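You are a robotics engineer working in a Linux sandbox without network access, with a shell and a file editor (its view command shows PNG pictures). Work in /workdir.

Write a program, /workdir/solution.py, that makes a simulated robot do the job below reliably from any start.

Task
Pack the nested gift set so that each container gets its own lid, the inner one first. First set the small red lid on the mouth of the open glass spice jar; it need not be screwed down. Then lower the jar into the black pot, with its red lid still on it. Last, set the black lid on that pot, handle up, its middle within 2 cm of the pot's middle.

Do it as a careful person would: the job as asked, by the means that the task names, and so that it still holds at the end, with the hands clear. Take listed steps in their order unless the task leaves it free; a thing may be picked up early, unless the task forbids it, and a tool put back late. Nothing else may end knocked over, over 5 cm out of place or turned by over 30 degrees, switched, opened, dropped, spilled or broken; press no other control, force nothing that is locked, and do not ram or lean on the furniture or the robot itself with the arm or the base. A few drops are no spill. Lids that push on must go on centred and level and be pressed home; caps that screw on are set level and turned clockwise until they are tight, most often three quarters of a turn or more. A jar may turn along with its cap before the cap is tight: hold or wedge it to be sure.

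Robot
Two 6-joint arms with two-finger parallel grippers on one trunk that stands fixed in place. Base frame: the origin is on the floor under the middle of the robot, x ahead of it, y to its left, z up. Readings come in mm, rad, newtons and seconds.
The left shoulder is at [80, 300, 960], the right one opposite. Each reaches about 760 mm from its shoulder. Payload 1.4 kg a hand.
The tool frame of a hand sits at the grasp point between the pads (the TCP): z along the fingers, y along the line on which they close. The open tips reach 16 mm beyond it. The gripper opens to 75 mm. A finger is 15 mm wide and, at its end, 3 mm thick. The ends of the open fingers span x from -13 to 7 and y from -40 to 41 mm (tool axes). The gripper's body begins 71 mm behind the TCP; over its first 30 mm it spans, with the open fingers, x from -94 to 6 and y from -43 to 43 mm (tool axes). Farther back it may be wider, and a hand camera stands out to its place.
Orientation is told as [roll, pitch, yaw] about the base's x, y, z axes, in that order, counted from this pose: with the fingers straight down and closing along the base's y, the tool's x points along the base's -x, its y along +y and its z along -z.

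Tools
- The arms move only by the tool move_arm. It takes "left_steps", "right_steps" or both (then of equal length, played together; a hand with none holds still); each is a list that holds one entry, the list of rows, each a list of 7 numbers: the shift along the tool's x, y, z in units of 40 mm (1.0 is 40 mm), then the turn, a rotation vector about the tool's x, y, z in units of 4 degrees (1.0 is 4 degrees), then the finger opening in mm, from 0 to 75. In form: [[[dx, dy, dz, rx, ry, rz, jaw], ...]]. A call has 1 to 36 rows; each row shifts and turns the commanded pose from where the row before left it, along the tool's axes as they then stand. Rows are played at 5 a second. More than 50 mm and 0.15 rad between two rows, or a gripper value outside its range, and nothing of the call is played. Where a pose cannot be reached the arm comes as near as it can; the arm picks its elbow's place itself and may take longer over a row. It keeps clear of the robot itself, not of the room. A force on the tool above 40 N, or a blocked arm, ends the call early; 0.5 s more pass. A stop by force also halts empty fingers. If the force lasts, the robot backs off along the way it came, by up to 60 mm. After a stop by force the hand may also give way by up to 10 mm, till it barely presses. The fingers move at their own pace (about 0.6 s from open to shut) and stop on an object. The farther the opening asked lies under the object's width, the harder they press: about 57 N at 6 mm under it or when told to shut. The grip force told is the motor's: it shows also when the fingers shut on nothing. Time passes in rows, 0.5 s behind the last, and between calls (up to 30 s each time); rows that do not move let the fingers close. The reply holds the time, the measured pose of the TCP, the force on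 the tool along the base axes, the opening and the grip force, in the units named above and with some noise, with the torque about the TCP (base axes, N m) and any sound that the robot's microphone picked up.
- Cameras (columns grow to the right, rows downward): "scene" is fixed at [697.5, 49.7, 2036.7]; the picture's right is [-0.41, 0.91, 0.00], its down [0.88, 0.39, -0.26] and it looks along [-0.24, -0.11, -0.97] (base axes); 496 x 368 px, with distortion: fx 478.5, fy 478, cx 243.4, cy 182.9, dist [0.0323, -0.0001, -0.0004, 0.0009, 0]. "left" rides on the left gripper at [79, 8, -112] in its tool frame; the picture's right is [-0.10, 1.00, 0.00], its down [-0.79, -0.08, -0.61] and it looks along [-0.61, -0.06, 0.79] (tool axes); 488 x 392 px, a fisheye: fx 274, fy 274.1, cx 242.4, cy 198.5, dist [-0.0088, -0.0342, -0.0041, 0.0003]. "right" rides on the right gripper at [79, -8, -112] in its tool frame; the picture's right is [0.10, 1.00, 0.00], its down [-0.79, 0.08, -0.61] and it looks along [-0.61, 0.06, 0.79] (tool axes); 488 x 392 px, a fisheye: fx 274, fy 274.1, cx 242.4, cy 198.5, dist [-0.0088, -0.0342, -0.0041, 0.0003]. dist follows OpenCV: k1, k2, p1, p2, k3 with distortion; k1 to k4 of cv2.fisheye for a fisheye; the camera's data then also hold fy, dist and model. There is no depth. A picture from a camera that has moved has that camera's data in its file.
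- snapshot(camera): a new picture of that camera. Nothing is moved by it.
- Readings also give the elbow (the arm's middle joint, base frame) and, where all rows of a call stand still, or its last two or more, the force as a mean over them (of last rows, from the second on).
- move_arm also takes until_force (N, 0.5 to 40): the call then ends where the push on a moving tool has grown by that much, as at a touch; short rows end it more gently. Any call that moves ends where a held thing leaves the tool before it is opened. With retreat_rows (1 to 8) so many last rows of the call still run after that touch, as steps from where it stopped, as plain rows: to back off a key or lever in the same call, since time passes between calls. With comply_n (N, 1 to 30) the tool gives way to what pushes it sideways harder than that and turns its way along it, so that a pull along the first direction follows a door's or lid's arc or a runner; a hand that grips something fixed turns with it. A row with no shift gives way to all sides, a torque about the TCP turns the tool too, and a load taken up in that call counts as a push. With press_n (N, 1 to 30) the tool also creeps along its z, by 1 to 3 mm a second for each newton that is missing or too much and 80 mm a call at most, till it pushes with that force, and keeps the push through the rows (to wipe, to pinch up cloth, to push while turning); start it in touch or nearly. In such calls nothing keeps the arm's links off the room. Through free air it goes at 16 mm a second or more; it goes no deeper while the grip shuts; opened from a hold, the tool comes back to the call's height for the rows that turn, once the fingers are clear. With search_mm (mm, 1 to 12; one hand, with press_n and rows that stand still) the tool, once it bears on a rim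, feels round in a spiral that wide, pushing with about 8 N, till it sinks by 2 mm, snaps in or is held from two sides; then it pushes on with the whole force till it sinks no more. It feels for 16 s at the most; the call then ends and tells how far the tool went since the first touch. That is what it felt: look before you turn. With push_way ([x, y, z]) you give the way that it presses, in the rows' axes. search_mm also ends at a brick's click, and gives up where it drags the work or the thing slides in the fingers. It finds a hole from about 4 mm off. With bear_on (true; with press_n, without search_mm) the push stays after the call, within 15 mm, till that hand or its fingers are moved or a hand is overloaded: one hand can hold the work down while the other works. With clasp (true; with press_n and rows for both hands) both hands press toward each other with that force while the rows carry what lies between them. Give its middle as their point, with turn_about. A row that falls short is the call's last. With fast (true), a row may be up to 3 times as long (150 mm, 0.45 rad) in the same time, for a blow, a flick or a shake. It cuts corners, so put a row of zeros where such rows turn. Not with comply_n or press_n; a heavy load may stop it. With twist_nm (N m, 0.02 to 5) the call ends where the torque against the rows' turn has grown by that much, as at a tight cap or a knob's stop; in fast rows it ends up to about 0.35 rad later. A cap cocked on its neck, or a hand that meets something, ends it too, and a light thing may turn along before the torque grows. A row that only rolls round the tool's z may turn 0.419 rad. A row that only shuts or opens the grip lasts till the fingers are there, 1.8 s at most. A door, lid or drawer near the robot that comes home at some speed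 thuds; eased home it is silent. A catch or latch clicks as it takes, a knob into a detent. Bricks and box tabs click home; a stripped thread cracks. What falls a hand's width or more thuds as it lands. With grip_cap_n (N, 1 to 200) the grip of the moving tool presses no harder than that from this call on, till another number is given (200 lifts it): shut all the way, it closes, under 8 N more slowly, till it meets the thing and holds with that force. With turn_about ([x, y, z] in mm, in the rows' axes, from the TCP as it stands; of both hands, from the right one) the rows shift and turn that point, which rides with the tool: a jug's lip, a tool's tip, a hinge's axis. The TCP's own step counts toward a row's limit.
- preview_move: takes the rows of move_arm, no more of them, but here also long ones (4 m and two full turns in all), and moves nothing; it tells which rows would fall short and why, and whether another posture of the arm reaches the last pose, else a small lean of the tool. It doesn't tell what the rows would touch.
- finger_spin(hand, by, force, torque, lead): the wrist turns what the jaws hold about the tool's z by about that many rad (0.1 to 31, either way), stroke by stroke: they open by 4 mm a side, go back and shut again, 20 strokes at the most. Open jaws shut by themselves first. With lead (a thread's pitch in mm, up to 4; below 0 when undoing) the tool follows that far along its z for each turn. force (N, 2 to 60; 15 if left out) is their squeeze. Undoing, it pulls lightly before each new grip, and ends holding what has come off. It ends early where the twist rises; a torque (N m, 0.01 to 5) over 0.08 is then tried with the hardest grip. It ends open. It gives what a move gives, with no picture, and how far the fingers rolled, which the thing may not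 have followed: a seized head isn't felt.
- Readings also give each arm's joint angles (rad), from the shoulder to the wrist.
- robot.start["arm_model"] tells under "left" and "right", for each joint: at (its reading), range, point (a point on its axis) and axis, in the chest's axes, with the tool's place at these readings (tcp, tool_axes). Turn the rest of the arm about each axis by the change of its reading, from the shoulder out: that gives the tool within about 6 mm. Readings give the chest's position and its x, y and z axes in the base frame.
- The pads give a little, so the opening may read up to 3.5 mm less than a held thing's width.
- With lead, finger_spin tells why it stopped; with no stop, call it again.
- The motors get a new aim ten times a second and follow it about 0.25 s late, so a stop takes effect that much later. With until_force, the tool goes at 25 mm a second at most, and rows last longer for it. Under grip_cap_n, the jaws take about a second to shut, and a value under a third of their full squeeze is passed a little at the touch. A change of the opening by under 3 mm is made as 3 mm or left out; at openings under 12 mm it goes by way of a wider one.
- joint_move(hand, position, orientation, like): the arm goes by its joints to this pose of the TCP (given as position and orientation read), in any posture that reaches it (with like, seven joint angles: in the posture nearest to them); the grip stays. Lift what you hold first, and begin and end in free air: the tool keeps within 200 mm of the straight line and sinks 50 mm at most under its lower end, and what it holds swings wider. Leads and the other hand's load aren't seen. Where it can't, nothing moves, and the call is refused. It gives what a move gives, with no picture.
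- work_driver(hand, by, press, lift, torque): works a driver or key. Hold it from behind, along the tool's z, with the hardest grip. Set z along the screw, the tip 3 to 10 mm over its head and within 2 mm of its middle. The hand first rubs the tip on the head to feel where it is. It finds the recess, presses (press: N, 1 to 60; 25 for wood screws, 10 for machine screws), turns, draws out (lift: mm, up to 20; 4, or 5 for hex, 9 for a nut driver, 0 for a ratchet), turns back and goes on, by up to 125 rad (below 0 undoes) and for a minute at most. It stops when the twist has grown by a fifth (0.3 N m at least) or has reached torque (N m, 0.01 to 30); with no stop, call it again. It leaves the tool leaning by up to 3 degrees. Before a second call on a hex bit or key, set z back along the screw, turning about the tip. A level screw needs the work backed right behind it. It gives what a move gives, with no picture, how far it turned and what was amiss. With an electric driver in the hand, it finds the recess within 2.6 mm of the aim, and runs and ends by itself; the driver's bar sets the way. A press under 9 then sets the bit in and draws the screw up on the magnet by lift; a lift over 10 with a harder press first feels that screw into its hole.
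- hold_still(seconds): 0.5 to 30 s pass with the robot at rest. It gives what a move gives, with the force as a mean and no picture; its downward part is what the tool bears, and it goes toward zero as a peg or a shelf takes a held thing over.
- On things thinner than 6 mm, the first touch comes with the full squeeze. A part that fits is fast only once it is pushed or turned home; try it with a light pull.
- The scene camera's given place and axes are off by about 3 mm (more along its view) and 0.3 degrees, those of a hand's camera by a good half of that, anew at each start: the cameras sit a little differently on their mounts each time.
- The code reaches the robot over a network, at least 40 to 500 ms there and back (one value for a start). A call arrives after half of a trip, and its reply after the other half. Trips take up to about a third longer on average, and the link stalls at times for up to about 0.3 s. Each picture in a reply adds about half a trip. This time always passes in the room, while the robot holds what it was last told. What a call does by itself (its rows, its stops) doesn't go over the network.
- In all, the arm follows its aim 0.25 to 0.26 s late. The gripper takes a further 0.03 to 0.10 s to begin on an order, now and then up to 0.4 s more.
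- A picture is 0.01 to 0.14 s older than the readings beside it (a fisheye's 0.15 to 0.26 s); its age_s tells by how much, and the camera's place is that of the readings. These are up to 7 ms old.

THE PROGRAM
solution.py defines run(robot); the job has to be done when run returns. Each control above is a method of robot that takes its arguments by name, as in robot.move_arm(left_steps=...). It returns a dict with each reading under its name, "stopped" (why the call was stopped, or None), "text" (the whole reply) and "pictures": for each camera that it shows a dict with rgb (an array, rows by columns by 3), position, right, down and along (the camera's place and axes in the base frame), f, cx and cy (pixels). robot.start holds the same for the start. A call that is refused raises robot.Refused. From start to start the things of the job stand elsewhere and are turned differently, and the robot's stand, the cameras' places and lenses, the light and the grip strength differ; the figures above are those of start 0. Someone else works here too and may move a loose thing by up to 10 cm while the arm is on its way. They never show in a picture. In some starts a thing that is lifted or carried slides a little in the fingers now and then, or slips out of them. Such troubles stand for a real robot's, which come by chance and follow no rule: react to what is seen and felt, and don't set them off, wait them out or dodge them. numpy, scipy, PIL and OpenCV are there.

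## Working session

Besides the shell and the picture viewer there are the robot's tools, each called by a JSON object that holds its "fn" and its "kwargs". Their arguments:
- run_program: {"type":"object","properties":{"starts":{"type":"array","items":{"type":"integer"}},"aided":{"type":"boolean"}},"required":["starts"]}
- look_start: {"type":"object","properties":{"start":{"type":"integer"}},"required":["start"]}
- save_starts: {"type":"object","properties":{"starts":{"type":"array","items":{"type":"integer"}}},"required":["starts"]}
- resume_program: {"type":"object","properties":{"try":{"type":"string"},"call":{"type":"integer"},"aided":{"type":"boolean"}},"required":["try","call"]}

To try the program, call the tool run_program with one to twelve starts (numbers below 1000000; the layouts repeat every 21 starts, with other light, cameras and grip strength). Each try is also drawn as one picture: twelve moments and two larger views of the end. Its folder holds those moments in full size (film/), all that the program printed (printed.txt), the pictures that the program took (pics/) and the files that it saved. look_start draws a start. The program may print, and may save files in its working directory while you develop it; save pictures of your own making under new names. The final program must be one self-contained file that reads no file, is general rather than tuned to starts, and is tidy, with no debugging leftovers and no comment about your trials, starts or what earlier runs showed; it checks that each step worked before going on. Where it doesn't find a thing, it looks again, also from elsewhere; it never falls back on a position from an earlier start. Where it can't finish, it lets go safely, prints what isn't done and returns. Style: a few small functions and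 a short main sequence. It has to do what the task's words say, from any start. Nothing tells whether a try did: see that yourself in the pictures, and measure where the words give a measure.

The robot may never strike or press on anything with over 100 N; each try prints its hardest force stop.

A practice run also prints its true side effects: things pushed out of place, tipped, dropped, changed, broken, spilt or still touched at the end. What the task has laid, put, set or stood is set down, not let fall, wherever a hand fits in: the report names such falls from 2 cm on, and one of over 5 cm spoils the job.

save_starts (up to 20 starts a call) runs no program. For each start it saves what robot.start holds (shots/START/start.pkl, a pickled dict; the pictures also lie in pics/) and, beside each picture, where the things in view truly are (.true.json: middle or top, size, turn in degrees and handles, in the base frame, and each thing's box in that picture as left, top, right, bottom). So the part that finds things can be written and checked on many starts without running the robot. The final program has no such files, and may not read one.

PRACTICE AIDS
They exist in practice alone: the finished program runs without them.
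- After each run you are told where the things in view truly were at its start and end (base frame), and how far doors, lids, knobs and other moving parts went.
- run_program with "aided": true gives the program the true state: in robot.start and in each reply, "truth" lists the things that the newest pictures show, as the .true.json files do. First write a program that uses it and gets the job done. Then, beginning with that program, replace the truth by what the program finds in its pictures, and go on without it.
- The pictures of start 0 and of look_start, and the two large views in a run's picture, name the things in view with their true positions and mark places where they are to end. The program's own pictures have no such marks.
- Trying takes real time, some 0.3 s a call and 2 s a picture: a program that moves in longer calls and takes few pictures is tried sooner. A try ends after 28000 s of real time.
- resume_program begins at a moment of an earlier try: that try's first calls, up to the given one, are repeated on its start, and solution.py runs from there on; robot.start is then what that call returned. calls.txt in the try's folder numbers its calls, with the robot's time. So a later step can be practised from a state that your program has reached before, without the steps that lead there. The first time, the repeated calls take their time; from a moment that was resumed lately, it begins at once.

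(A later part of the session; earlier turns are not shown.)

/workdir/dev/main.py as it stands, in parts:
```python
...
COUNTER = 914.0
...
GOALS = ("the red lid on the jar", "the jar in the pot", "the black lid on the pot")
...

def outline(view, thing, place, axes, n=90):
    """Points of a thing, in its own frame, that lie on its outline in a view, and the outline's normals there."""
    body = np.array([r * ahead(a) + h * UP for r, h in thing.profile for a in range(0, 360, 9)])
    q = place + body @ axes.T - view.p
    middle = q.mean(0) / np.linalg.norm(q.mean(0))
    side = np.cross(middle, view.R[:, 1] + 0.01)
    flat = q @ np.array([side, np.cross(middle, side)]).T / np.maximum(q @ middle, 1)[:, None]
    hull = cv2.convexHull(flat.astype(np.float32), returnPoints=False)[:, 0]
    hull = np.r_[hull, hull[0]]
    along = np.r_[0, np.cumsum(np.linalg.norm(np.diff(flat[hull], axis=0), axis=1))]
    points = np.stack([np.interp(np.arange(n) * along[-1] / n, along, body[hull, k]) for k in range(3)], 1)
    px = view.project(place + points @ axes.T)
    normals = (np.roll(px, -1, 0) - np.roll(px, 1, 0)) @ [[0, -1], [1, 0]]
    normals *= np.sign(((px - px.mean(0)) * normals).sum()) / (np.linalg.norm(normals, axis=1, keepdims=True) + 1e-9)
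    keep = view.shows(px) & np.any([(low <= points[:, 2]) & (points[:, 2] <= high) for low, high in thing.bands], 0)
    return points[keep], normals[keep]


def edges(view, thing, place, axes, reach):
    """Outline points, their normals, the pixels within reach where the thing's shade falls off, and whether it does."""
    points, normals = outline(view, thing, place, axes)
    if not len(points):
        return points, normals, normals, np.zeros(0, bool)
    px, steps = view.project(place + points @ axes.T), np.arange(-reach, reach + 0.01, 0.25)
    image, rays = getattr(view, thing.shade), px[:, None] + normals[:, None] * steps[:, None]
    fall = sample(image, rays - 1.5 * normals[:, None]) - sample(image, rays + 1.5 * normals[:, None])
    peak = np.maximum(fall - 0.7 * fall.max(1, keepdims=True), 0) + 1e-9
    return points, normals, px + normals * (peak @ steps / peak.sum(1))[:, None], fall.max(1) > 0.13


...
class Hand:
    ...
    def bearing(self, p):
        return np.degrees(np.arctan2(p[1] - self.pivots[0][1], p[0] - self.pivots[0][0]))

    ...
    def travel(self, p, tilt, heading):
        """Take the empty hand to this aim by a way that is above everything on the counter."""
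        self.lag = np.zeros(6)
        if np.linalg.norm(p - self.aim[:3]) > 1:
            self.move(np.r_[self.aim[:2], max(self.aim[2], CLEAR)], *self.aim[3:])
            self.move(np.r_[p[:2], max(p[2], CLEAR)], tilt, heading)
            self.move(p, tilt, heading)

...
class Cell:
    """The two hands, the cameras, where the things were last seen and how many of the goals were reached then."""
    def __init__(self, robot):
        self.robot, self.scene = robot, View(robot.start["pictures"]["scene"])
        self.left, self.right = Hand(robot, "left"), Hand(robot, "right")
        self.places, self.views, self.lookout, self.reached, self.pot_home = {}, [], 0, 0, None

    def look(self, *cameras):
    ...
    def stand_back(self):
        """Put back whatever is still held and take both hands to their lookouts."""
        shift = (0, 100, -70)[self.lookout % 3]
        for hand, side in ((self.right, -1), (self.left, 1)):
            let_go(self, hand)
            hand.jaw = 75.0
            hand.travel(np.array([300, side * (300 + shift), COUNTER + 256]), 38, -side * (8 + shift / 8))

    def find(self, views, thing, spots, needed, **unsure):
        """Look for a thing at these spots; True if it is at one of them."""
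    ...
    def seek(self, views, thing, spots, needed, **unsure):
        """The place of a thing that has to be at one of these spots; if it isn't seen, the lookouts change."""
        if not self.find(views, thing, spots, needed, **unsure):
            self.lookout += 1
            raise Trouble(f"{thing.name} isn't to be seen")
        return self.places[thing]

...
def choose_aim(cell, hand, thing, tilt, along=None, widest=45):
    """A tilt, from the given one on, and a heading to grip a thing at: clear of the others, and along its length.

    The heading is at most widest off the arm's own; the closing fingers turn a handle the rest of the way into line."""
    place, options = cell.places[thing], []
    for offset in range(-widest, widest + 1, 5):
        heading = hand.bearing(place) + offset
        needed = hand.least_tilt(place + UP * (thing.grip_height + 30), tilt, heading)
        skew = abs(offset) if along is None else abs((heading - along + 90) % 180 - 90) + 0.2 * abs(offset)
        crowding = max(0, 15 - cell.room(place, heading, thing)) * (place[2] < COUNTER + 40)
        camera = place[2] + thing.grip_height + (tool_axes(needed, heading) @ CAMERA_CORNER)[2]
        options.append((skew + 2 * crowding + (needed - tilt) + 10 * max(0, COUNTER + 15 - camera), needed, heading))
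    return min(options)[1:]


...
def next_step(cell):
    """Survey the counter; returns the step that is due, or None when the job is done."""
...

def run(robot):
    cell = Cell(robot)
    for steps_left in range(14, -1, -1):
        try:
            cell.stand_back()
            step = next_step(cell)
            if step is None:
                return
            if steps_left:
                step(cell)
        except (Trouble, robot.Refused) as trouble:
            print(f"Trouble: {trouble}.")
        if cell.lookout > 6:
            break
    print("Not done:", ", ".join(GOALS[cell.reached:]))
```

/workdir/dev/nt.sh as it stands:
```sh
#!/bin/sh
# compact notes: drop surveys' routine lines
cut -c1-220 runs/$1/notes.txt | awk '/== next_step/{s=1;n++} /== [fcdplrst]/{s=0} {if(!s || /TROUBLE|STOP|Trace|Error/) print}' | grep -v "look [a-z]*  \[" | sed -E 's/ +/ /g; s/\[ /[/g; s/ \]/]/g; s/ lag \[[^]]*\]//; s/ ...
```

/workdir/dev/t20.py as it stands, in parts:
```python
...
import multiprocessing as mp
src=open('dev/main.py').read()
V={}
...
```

```bash
cd /workdir; python - <<'E'
s=open('dev/main.py').read()
def rep(a,b):
    global s
    assert s.count(a)==1,(a,s.count(a))
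    s=s.replace(a,b)
rep("axes, n=90)","axes, n=130)")
rep("fall.max(1) > 0.13","fall.max(1) > 0.1")
rep('''        self.places, self.views, self.lookout, self.reached, self.pot_home = {}, [], 0, 0, None
''','''        self.places, self.views, self.retries, self.reached, self.pot_home = {}, [], 0, 0, None

    def sway(self):
        """How far to turn the lookouts and the ways of approach from the usual ones when trouble comes again."""
        return (0.0, 0.0, 10.0, -7.0)[self.retries % 4]
''')
rep('''        shift = (0, 100, -70)[self.lookout % 3]
''','')
rep('''            hand.travel(np.array([300, side * (300 + shift), COUNTER + 256]), 38, -side * (8 + shift / 8))
''','''            hand.travel(np.array([300, side * (300 + 10 * self.sway()), COUNTER + 256]), 38, -side * (8 + self.sway()))
''')
rep('''        """The place of a thing that has to be at one of these spots; if it isn't seen, the lookouts change."""
        if not self.find(views, thing, spots, needed, **unsure):
            self.lookout += 1
''','''        """The place of a thing that has to be at one of these spots."""
        if not self.find(views, thing, spots, needed, **unsure):
''')
rep("        heading = hand.bearing(place) + offset\n","        heading = hand.bearing(place) + cell.sway() + offset\n")
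s=s[:s.index("def run(robot):")]+'''def run(robot):
    cell = Cell(robot)
    for steps_left in range(19, -1, -1):
        try:
            cell.stand_back()
            step = next_step(cell)
            if step is None:
                return
            if not steps_left or cell.retries > 7:
                break
            step(cell)
            cell.retries = 0
        except (Trouble, robot.Refused) as trouble:
            print(f"Trouble: {trouble}.")
            cell.retries += 1
    print("Not done:", ", ".join(GOALS[cell.reached:]))
'''
open('dev/main.py','w').write(s)
E
awk 'length>120{print NR": "length}' dev/main.py; grep -n lookout dev/main.py; cp dev/main.py dev/main_v7.py; cat dev/main.py dev/rec.py > solution.py
```

```text
492:        """How far to turn the lookouts and the ways of approach from the usual ones when trouble comes again."""
507:        """Put back whatever is still held and take both hands to their lookouts."""
```

{"fn": "run_program", "kwargs": {"starts": [206,212,213,214,215,216,217,218,219,220,224,227], "aided": true}}

```text
start 206: the program ran to its end; ended at 710 s after 637 calls; force stops 0; side effects: none; picture: runs/036_start206/film.png
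truly, at the start (base frame, mm): lid middle [510.0, -170.0, 923.0], turned -90.0 degrees; paprika jar middle [625.0, -234.0, 964.0], turned 125.0 degrees; black pot middle [548.0, 20.0, 983.0], turned 124.0 degrees; black pot lid middle [485.0, 299.0, 949.0], turned -69.0 degrees
truly, at the end (base frame, mm): black pot middle [548.0, 20.0, 983.0], turned 124.0 degrees; black pot lid middle [548.0, 21.0, 1081.0], turned -30.0 degrees
Trouble: the jar has slipped.

start 212: the program ran to its end; ended at 427 s after 408 calls; force stops 0; side effects: none; picture: runs/036_start212/film.png
truly, at the start (base frame, mm): lid middle [510.0, -270.0, 923.0], turned -90.0 degrees; paprika jar middle [650.0, -195.0, 964.0], turned -142.0 degrees; black pot middle [465.0, -69.0, 983.0], turned 127.0 degrees; black pot lid middle [431.0, 226.0, 949.0], turned -135.0 degrees
truly, at the end (base frame, mm): black pot middle [466.0, -69.0, 983.0], turned 127.0 degrees; black pot lid middle [466.0, -71.0, 1081.0], turned 138.0 degrees
Trouble: the jar doesn't get down onto the counter.

start 213: the program ran to its end; ended at 489 s after 392 calls; force stops 0; side effects: none; picture: runs/036_start213/film.png
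truly, at the start (base frame, mm): lid middle [510.0, -270.0, 923.0], turned -90.0 degrees; paprika jar middle [669.0, -261.0, 964.0], turned -142.0 degrees; black pot middle [493.0, -15.0, 983.0], turned -2.0 degrees; black pot lid middle [547.0, 324.0, 949.0], turned -62.0 degrees
truly, at the end (base frame, mm): black pot middle [493.0, -15.0, 983.0], turned -2.0 degrees; black pot lid middle [494.0, -17.0, 1081.0], turned -37.0 degrees

start 214: the program ran to its end; ended at 373 s after 397 calls; force stops 0; side effects: none; picture: runs/036_start214/film.png
truly, at the start (base frame, mm): lid middle [510.0, -270.0, 923.0], turned -90.0 degrees; paprika jar middle [635.0, -188.0, 964.0], turned 123.0 degrees; black pot middle [472.0, 16.0, 983.0], turned -150.0 degrees; black pot lid middle [597.0, 299.0, 949.0], turned 1.0 degrees
truly, at the end (base frame, mm): black pot middle [472.0, 16.0, 983.0], turned -150.0 degrees; black pot lid middle [471.0, 15.0, 1081.0], turned -34.0 degrees

start 215: the program ran to its end; ended at 850 s after 665 calls; force stops 0; side effects: none; picture: runs/036_start215/film.png
truly, at the start (base frame, mm): lid middle [560.0, -220.0, 923.0], turned -90.0 degrees; paprika jar middle [699.0, -269.0, 964.0], turned -116.0 degrees; black pot middle [498.0, -27.0, 983.0], turned -108.0 degrees; black pot lid middle [668.0, 270.0, 949.0], turned -16.0 degrees
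truly, at the end (base frame, mm): lid middle [515.0, -18.0, 1017.0], turned -67.0 degrees; paprika jar middle [515.0, -18.0, 970.0], turned -87.0 degrees; black pot middle [498.0, -27.0, 983.0], turned -108.0 degrees; black pot lid middle [669.0, 268.0, 949.0], turned -13.0 degrees
Trouble: the left arm stopped short (stopped in row 18 (left hand): the arm was blocked; the commanded pose is now the measured one).
Trouble: the fingers don't get round the black lid.
Trouble: the fingers don't get round the black lid.
Trouble: the fingers don't get round the black lid.
Trouble: the fingers don't get round the black lid.
Trouble: the fingers don't get round the black lid.
Trouble: the fingers don't get round the black lid.
Trouble: the fingers don't get round the black lid.
Not done: the black lid on the pot

start 216: the program ran to its end; ended at 462 s after 468 calls; force stops 0; side effects: none; picture: runs/036_start216/film.png
truly, at the start (base frame, mm): lid middle [510.0, -270.0, 923.0], turned -90.0 degrees; paprika jar middle [571.0, -159.0, 964.0], turned -29.0 degrees; black pot middle [574.0, -6.0, 983.0], turned -88.0 degrees; black pot lid middle [434.0, 237.0, 949.0], turned 92.0 degrees
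truly, at the end (base frame, mm): black pot middle [552.0, -19.0, 983.0], turned -91.0 degrees; black pot lid middle [552.0, -21.0, 1084.0], turned 148.0 degrees
Trouble: the left arm stopped short (stopped in row 1 (left hand): the held thing left the tool; the commanded pose is now the measured one).

start 217: the program ran to its end; ended at 386 s after 289 calls; force stops 0; side effects: none; picture: runs/036_start217/film.png
truly, at the start (base frame, mm): lid middle [510.0, -220.0, 923.0], turned -90.0 degrees; paprika jar middle [586.0, -282.0, 964.0], turned -10.0 degrees; black pot middle [434.0, -29.0, 983.0], turned -113.0 degrees; black pot lid middle [564.0, 308.0, 949.0], turned 177.0 degrees
truly, at the end (base frame, mm): black pot middle [434.0, -29.0, 983.0], turned -113.0 degrees; black pot lid middle [430.0, -30.0, 1085.0], turned 138.0 degrees

start 218: the program ran to its end; ended at 564 s after 573 calls; force stops 0; side effects: none; picture: runs/036_start218/film.png
truly, at the start (base frame, mm): lid middle [560.0, -270.0, 923.0], turned -90.0 degrees; paprika jar middle [593.0, -194.0, 964.0], turned 132.0 degrees; black pot middle [460.0, -2.0, 983.0], turned 172.0 degrees; black pot lid middle [645.0, 284.0, 949.0], turned 126.0 degrees
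truly, at the end (base frame, mm): black pot middle [460.0, -3.0, 983.0], turned 172.0 degrees; black pot lid middle [459.0, -2.0, 1081.0], turned 143.0 degrees
Trouble: the right arm stopped short (stopped in row 10 (right hand): the held thing left the tool; the commanded pose is now the measured one).
Trouble: the right arm stopped short (stopped in row 7 (right hand): the held thing left the tool; the commanded pose is now the measured one).
Trouble: the left arm stopped short (stopped in row 1 (left hand): the held thing left the tool; the commanded pose is now the measured one).

start 219: the program ran to its end; ended at 1191 s after 813 calls; force stops 0; side effects: none; picture: runs/036_start219/film.png
truly, at the start (base frame, mm): lid middle [510.0, -270.0, 923.0], turned -90.0 degrees; paprika jar middle [605.0, -333.0, 964.0], turned 151.0 degrees; black pot middle [563.0, -70.0, 983.0], turned -167.0 degrees; black pot lid middle [549.0, 270.0, 949.0], turned -158.0 degrees
truly, at the end (base frame, mm): black pot middle [563.0, -70.0, 983.0], turned -168.0 degrees; black pot lid middle [565.0, -69.0, 1084.0], turned 143.0 degrees
Trouble: the red lid doesn't go on the jar.
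Trouble: the left arm stopped short (stopped in row 1 (left hand): the arm was blocked; the commanded pose is now the measured one).
Trouble: the left arm stopped short (stopped in row 9 (left hand): the arm was blocked; the commanded pose is now the measured one).
Trouble: the left arm stopped short (stopped in row 1 (left hand): the arm was blocked; the commanded pose is now the measured one).
Trouble: the left arm stopped short (stopped in row 1 (left hand): the arm was blocked; the commanded pose is now the measured one).

start 220: the program ran to its end; ended at 535 s after 457 calls; force stops 0; side effects: none; picture: runs/036_start220/film.png
truly, at the start (base frame, mm): lid middle [510.0, -270.0, 923.0], turned -90.0 degrees; paprika jar middle [684.0, -229.0, 964.0], turned 156.0 degrees; black pot middle [582.0, -22.0, 983.0], turned 141.0 degrees; black pot lid middle [539.0, 309.0, 949.0], turned -94.0 degrees
truly, at the end (base frame, mm): black pot middle [582.0, -22.0, 983.0], turned 141.0 degrees; black pot lid middle [580.0, -21.0, 1081.0], turned 148.0 degrees
Trouble: the left arm stopped short (stopped in row 19 (left hand): the held thing left the tool; the commanded pose is now the measured one).

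start 224: the program ran to its end; ended at 386 s after 390 calls; force stops 0; side effects: none; picture: runs/036_start224/film.png
truly, at the start (base frame, mm): lid middle [560.0, -270.0, 923.0], turned -90.0 degrees; paprika jar middle [737.0, -302.0, 964.0], turned -53.0 degrees; black pot middle [515.0, -59.0, 983.0], turned 99.0 degrees; black pot lid middle [652.0, 264.0, 949.0], turned 131.0 degrees
truly, at the end (base frame, mm): black pot middle [515.0, -59.0, 983.0], turned 99.0 degrees; black pot lid middle [513.0, -60.0, 1081.0], turned 142.0 degrees

start 227: the program ran to its end; ended at 607 s after 600 calls; force stops 1, the hardest at 40 N; side effects: none; picture: runs/036_start227/film.png
truly, at the start (base frame, mm): lid middle [510.0, -170.0, 923.0], turned -90.0 degrees; paprika jar middle [625.0, -234.0, 964.0], turned 125.0 degrees; black pot middle [548.0, 20.0, 983.0], turned 124.0 degrees; black pot lid middle [485.0, 299.0, 949.0], turned -69.0 degrees
truly, at the end (base frame, mm): black pot middle [548.0, 20.0, 983.0], turned 124.0 degrees; black pot lid middle [554.0, 15.0, 1085.0], turned -30.0 degrees
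Trouble: the right arm stopped short (stopped in row 6 (right hand): the held thing left the tool; the commanded pose is now the measured one).
Trouble: the left arm stopped short (stopped in row 11 (left hand): the held thing left the tool; the commanded pose is now the measured one).
Trouble: the left arm stopped short (stopped in row 1 (left hand): the force on the tool passed its limit at 40 N (the readings are from after the stop); the commanded pose is now the measured one).
```

```bash
cd /workdir; ls runs | tail -30; sh dev/nt.sh 036_start215 | tail -120
```

```text
032_start146
032_start147
032_start75
033_start200
033_start201
033_start202
033_start203
033_start204
033_start205
033_start206
033_start207
033_start208
033_start209
033_start210
033_start211
034_start206
034_start209
035_start209
036_start206
036_start212
036_start213
036_start214
036_start215
036_start216
036_start217
036_start218
036_start219
036_start220
036_start224
036_start227
[81] sink [55.4 -6.] miss [2.5 -0.4 7.9] tilt 55.35 7.93
[82] grip right 66.40 -> 66.40
[89] == cap_jar
[89] aim red lid [33. 9.1] bearing 9.08 (33,) -90.00
[93] fit red lid 1 [559.5 -220.6 913.4] q 1.00 | err [-0.5 -0.6 -0.6]
[95] settle [33. 9.1] miss [-1.4 0.1 1.9] tilt 33.00 
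[96] fit red lid 1 [559.6 -220.5 913.5] q 1.00 | err [-0.4 -0.5 -0.5]
[110] sink [33. 9.1] miss [0.1 -0.1 -0.] tilt 33.00 -0.01
[111] grip right 0.00 -> 37.60
[112] fit red lid 1 [560. -220. 913.7] q 1.00 | err [0. 0. -0.3]
[114] settle [33.1 9.1] miss [0. -0. 0.1] tilt 33.12 
[115] fit red lid 1 [559.4 -220.2 930.] lean [0.4 -0.] q 1.00 | err [-0.5 -0.2 -0.]
[115] hold [7.2 -0.2 16.] -> [7.6 -0.3 15.5] 33.12 -> 33.27 w 37.60
[119] settle [33.3 9.1] miss [-0.6 -0.2 1.9] tilt 37.70 
[121] settle [33.3 -5.9] miss [1.6 0.6 0.5] tilt 33.27 
[122] fit red lid 1 [470.9 -340.2 1068.1] lean [0.9 -0.] q 1.00 | err [-1.9 -1.2 0.1]
[122] hold [7.6 -0.3 15.5] -> [7.9 -0.4 15.] 33.27 -> 34.02 w 37.60
[122] fit jar 1 [550.6 -351.2 913.9] q 0.81 | err [-1.4 -1.2 -0.1]
[124] settle [34. -5.9] miss [-1.1 -0.2 2.2] tilt 34.02 
[133] sink [34. -5.9] miss [0.4 0. -0.1] tilt 34.02 -0.07
[134] fit red lid 1 [545.8 -350.5 1025.9] lean [-0.7 -0.6] q 1.00 | err [-1.3 -0.6 -0.1] tilt 1
[134] hold [7.9 -0.4 15.] -> [7.6 -0.2 15.3] 34.02 -> 33.18 w 37.60
[134] fit jar 1 [550.9 -350.8 913.9] q 0.70 | err [-1.1 -0.8 -0.1]
[147] sink [33.2 -5.9] miss [-0.3 -0.6 20.5] tilt 33.36 20.51
[149] settle [33.2 -5.9] miss [-1.2 -0.1 0.5] tilt 33.18 
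[157] sink [33.2 -5.9] miss [0.4 -0.2 -0.1] tilt 33.18 -0.12
[158] fit red lid 1 [551.3 -351.7 1025.5] lean [0.7 -0.1] q 0.98 | err [-1.5 -0.7 0.5]
[158] hold [7.6 -0.2 15.3] -> [7.9 -0.3 14.9] 33.18 -> 33.52 w 37.60
[158] fit jar 1 [551. -350.7 913.9] q 0.67 | err [-1. -0.7 -0.1]
[177] sink [33.5 -5.9] miss [-1. -0.1 9.9] tilt 33.52 9.92
[178] grip right 61.60 -> 61.60
[185] == pack_jar
[185] aim jar [33. -6.] bearing -6.00 (33,) -125.00
[189] fit jar 1 [551.5 -351.3 914.] q 0.87 | err [-1.5 -1.3 -0.]
[191] settle [33. -6.] miss [-1.5 1.2 1.8] tilt 33.00 
[192] fit jar 1 [551.5 -351.3 913.9] q 0.68 | err [-1.5 -1.3 -0.1]
[218] sink [33. -6.] miss [-0.8 -0.3 -0.8] tilt 33.00 -0.84
[219] grip right 0.00 -> 42.40
[220] fit jar 1 [552.5 -352.6 913.9] q 0.80 | err [-0.5 -1.6 -0.1] tilt 1
[223] settle [32.8 -6.] miss [-1.6 0.2 2.4] tilt 32.83 
[224] fit jar 1 [550.1 -351.5 933.2] lean [0.7 -0.9] q 0.86 | err [-0.3 -1.4 0.2] tilt 1
[224] hold [35. -0.6 66.5] -> [35.5 0.3 65.9] 32.83 -> 33.72 w 42.40
[226] settle [33.7 -6.] miss [-1.8 -0.2 -0.5] tilt 46.47 
[228] settle [33.7 31.7] miss [0.2 -1. 1.3] tilt 46.47 
[231] fit jar 1 [489.9 -35.9 1078.9] lean [-11.1 -7.] q 0.80 | err [-0.8 -2. 1.5] tilt 13
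[231] hold [35.5 0.3 65.9] -> [35.2 0.1 64.8] 33.72 -> 32.42 w 42.40
[231] fit pot 2 [498.2 -28.6 914.2] q 0.82 | err [0.2 -1.6 0.2]
[265] sink [32.4 31.7] miss [0.3 -0.1 -4.7] tilt 32.42 -4.69
[278] sink [32.4 31.7] miss [-0.7 -0.4 9.9] tilt 32.42 9.92
[279] grip right 56.40 -> 56.00
[286] == cover_pot
[286] aim black lid [53. -12.9] bearing -2.91 (53.046875, np.int64(168)) -16.00
[292] fit black lid 3 [666.9 269.4 914.] q 0.83 | err [-1.2 -0.6 0.]
[296] settle [53. -12.9] miss [-0.2 0.9 2.5] tilt 53.05 
[299] fit black lid 3 [667.3 269.2 914.3] q 0.77 | err [-0.7 -0.8 0.3]
[306] sink [53. -12.9] miss [-0.1 -0.1 0.4] tilt 53.05 0.38
[307] grip left 0.00 -> 11.60
[310] fit black lid 3 [666.4 268.1 914.5] q 0.64 | err [-1.6 -0.9 0.5]
[313] settle [52.5 -12.9] miss [-0.7 0.2 -0.3] tilt 52.52 
[316] fit black lid 3 [666.5 268. 929.4] lean [-0.8 -0.] q 0.65 | err [-2. -1. 0.4]
[316] hold [49.1 -0.7 39.4] -> [48.9 -0.8 39.] 52.52 -> 52.10 w 11.60
[317] STOP stopped in row 18 (left hand): arm was blocked; the commanded pose is now the measured one clock: 401.8 | left_position: [658.4, 266.5, 1109.8] | left_orientation: [0.126, -1.028, -0.186] | left_contact_fo
[317] TROUBLE left arm stopped short (stopped in row 18 (left hand): the arm was blocked; the commanded pose is now the measured one)
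[317] == let_go left
[318] fit black lid 1 [659.8 269.1 1031.5] lean [-3.2 0.4] q 0.76 | err [-2.2 -0.7 1.4] tilt 2
[318] hold [48.9 -0.8 39.] -> [49. -0.7 38.8] 52.10 -> 51.76 w 11.60
[324] settle [51.8 -3.3] miss [-2.6 -0.3 6.9] tilt 63.11 
[328] settle [51.8 -3.] miss [-0. 0.5 2.8] tilt 64.31 
[332] settle [51.8 -12.9] miss [0.8 -0.4 -1.7] tilt 51.76 
[356] sink [51.8 -12.9] miss [0.2 -1.1 9.2] tilt 51.76 9.20
[358] grip left 35.60 -> 35.60
[365] == cover_pot
[365] aim black lid [52.2 -8.1] bearing -3.09 (52.1875, np.int64(171)) -13.00
[371] fit black lid 3 [668.4 267.1 913.9] q 0.95 | err [-0.6 -0.9 -0.1]
[378] settle [52.2 -8.1] miss [14.9 -2.7 62.5] tilt 52.19 
[381] fit black lid 3 [669. 266.9 914.] q 0.80 | err [-0.1 -1.1 0.]
[405] sink [52.2 -8.1] miss [16.1 -0.7 85.8] tilt 52.19 85.81
[405] TROUBLE fingers don't get round the black lid
[414] == cover_pot
[414] aim black lid [52.2 -13.1] bearing -3.10 (52.1875, np.int64(168)) -13.00
[420] fit black lid 3 [668.3 267.3 914.] q 0.98 | err [-0.7 -0.7 0.]
[427] settle [52.2 -13.1] miss [13.6 -0.9 62.3] tilt 52.19 
[430] fit black lid 3 [668.5 267. 914.3] q 0.76 | err [-0.5 -1. 0.3]
[455] sink [52.2 -13.1] miss [17.2 -0.9 82.2] tilt 52.19 82.20
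[455] TROUBLE fingers don't get round the black lid
[464] == cover_pot
[464] aim black lid [52.2 -10.1] bearing -3.09 (52.1875, np.int64(171)) -13.00
[470] fit black lid 3 [668.5 267.1 913.9] q 0.98 | err [-0.5 -0.9 -0.1]
[477] settle [52.2 -10.1] miss [12.4 -0.6 47.5] tilt 52.19 
[480] fit black lid 3 [669.5 266.6 914.1] q 0.84 | err [0.5 -1.3 0.1]
[494] sink [52.2 -10.1] miss [14. 0.1 86.5] tilt 52.19 86.53
[494] TROUBLE fingers don't get round the black lid
[503] == cover_pot
[503] aim black lid [52.2 -8.1] bearing -3.11 (52.1875, np.int64(171)) -13.00
[509] fit black lid 3 [668.5 267.2 913.9] q 0.96 | err [-0.5 -0.8 -0.1]
[516] settle [52.2 -8.1] miss [11.3 -1.3 40.4] tilt 52.19 
[519] fit black lid 3 [669.2 266.7 914.2] q 0.81 | err [0.2 -1.3 0.2]
[533] sink [52.2 -8.1] miss [14.1 -1.2 85.2] tilt 52.19 85.24
[533] TROUBLE fingers don't get round the black lid
[539] == cover_pot
[539] aim black lid [52.2 -8.1] bearing -3.10 (52.1875, np.int64(171)) -13.00
[545] fit black lid 3 [668.5 267.1 913.8] q 0.95 | err [-0.5 -0.9 -0.2]
[552] settle [52.2 -8.1] miss [10.1 -1.1 36.2] tilt 52.19 
[555] fit black lid 3 [669.3 266.7 914.1] q 0.84 | err [0.3 -1.3 0.1]
[569] sink [52.2 -8.1] miss [14.1 -0.7 86.8] tilt 52.19 86.81
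[569] TROUBLE fingers don't get round the black lid
[578] == cover_pot
[578] aim black lid [52.2 -13.1] bearing -3.09 (52.1875, np.int64(168)) -13.00
[584] fit black lid 3 [668.3 267.3 914.1] q 0.98 | err [-0.7 -0.7 0.1]
[591] settle [52.2 -13.1] miss [15.5 -1.2 62.] tilt 52.19 
[594] fit black lid 3 [668.5 267. 914.3] q 0.77 | err [-0.5 -1. 0.3]
[617] sink [52.2 -13.1] miss [16.3 0.4 83.6] tilt 52.19 83.62
[617] TROUBLE fingers don't get round the black lid
[626] == cover_pot
[626] aim black lid [52.2 -10.1] bearing -3.10 (52.1875, np.int64(171)) -13.00
[632] fit black lid 3 [668.5 267.1 913.9] q 0.99 | err [-0.5 -0.9 -0.1]
[639] settle [52.2 -10.1] miss [9.5 -0.7 32.2] tilt 52.19 
[642] fit black lid 3 [669. 266.8 914.2] q 0.81 | err [0. -1.2 0.2]
[656] sink [52.2 -10.1] miss [14.2 -0.3 87.9] tilt 52.19 87.87
[656] TROUBLE fingers don't get round the black lid
```

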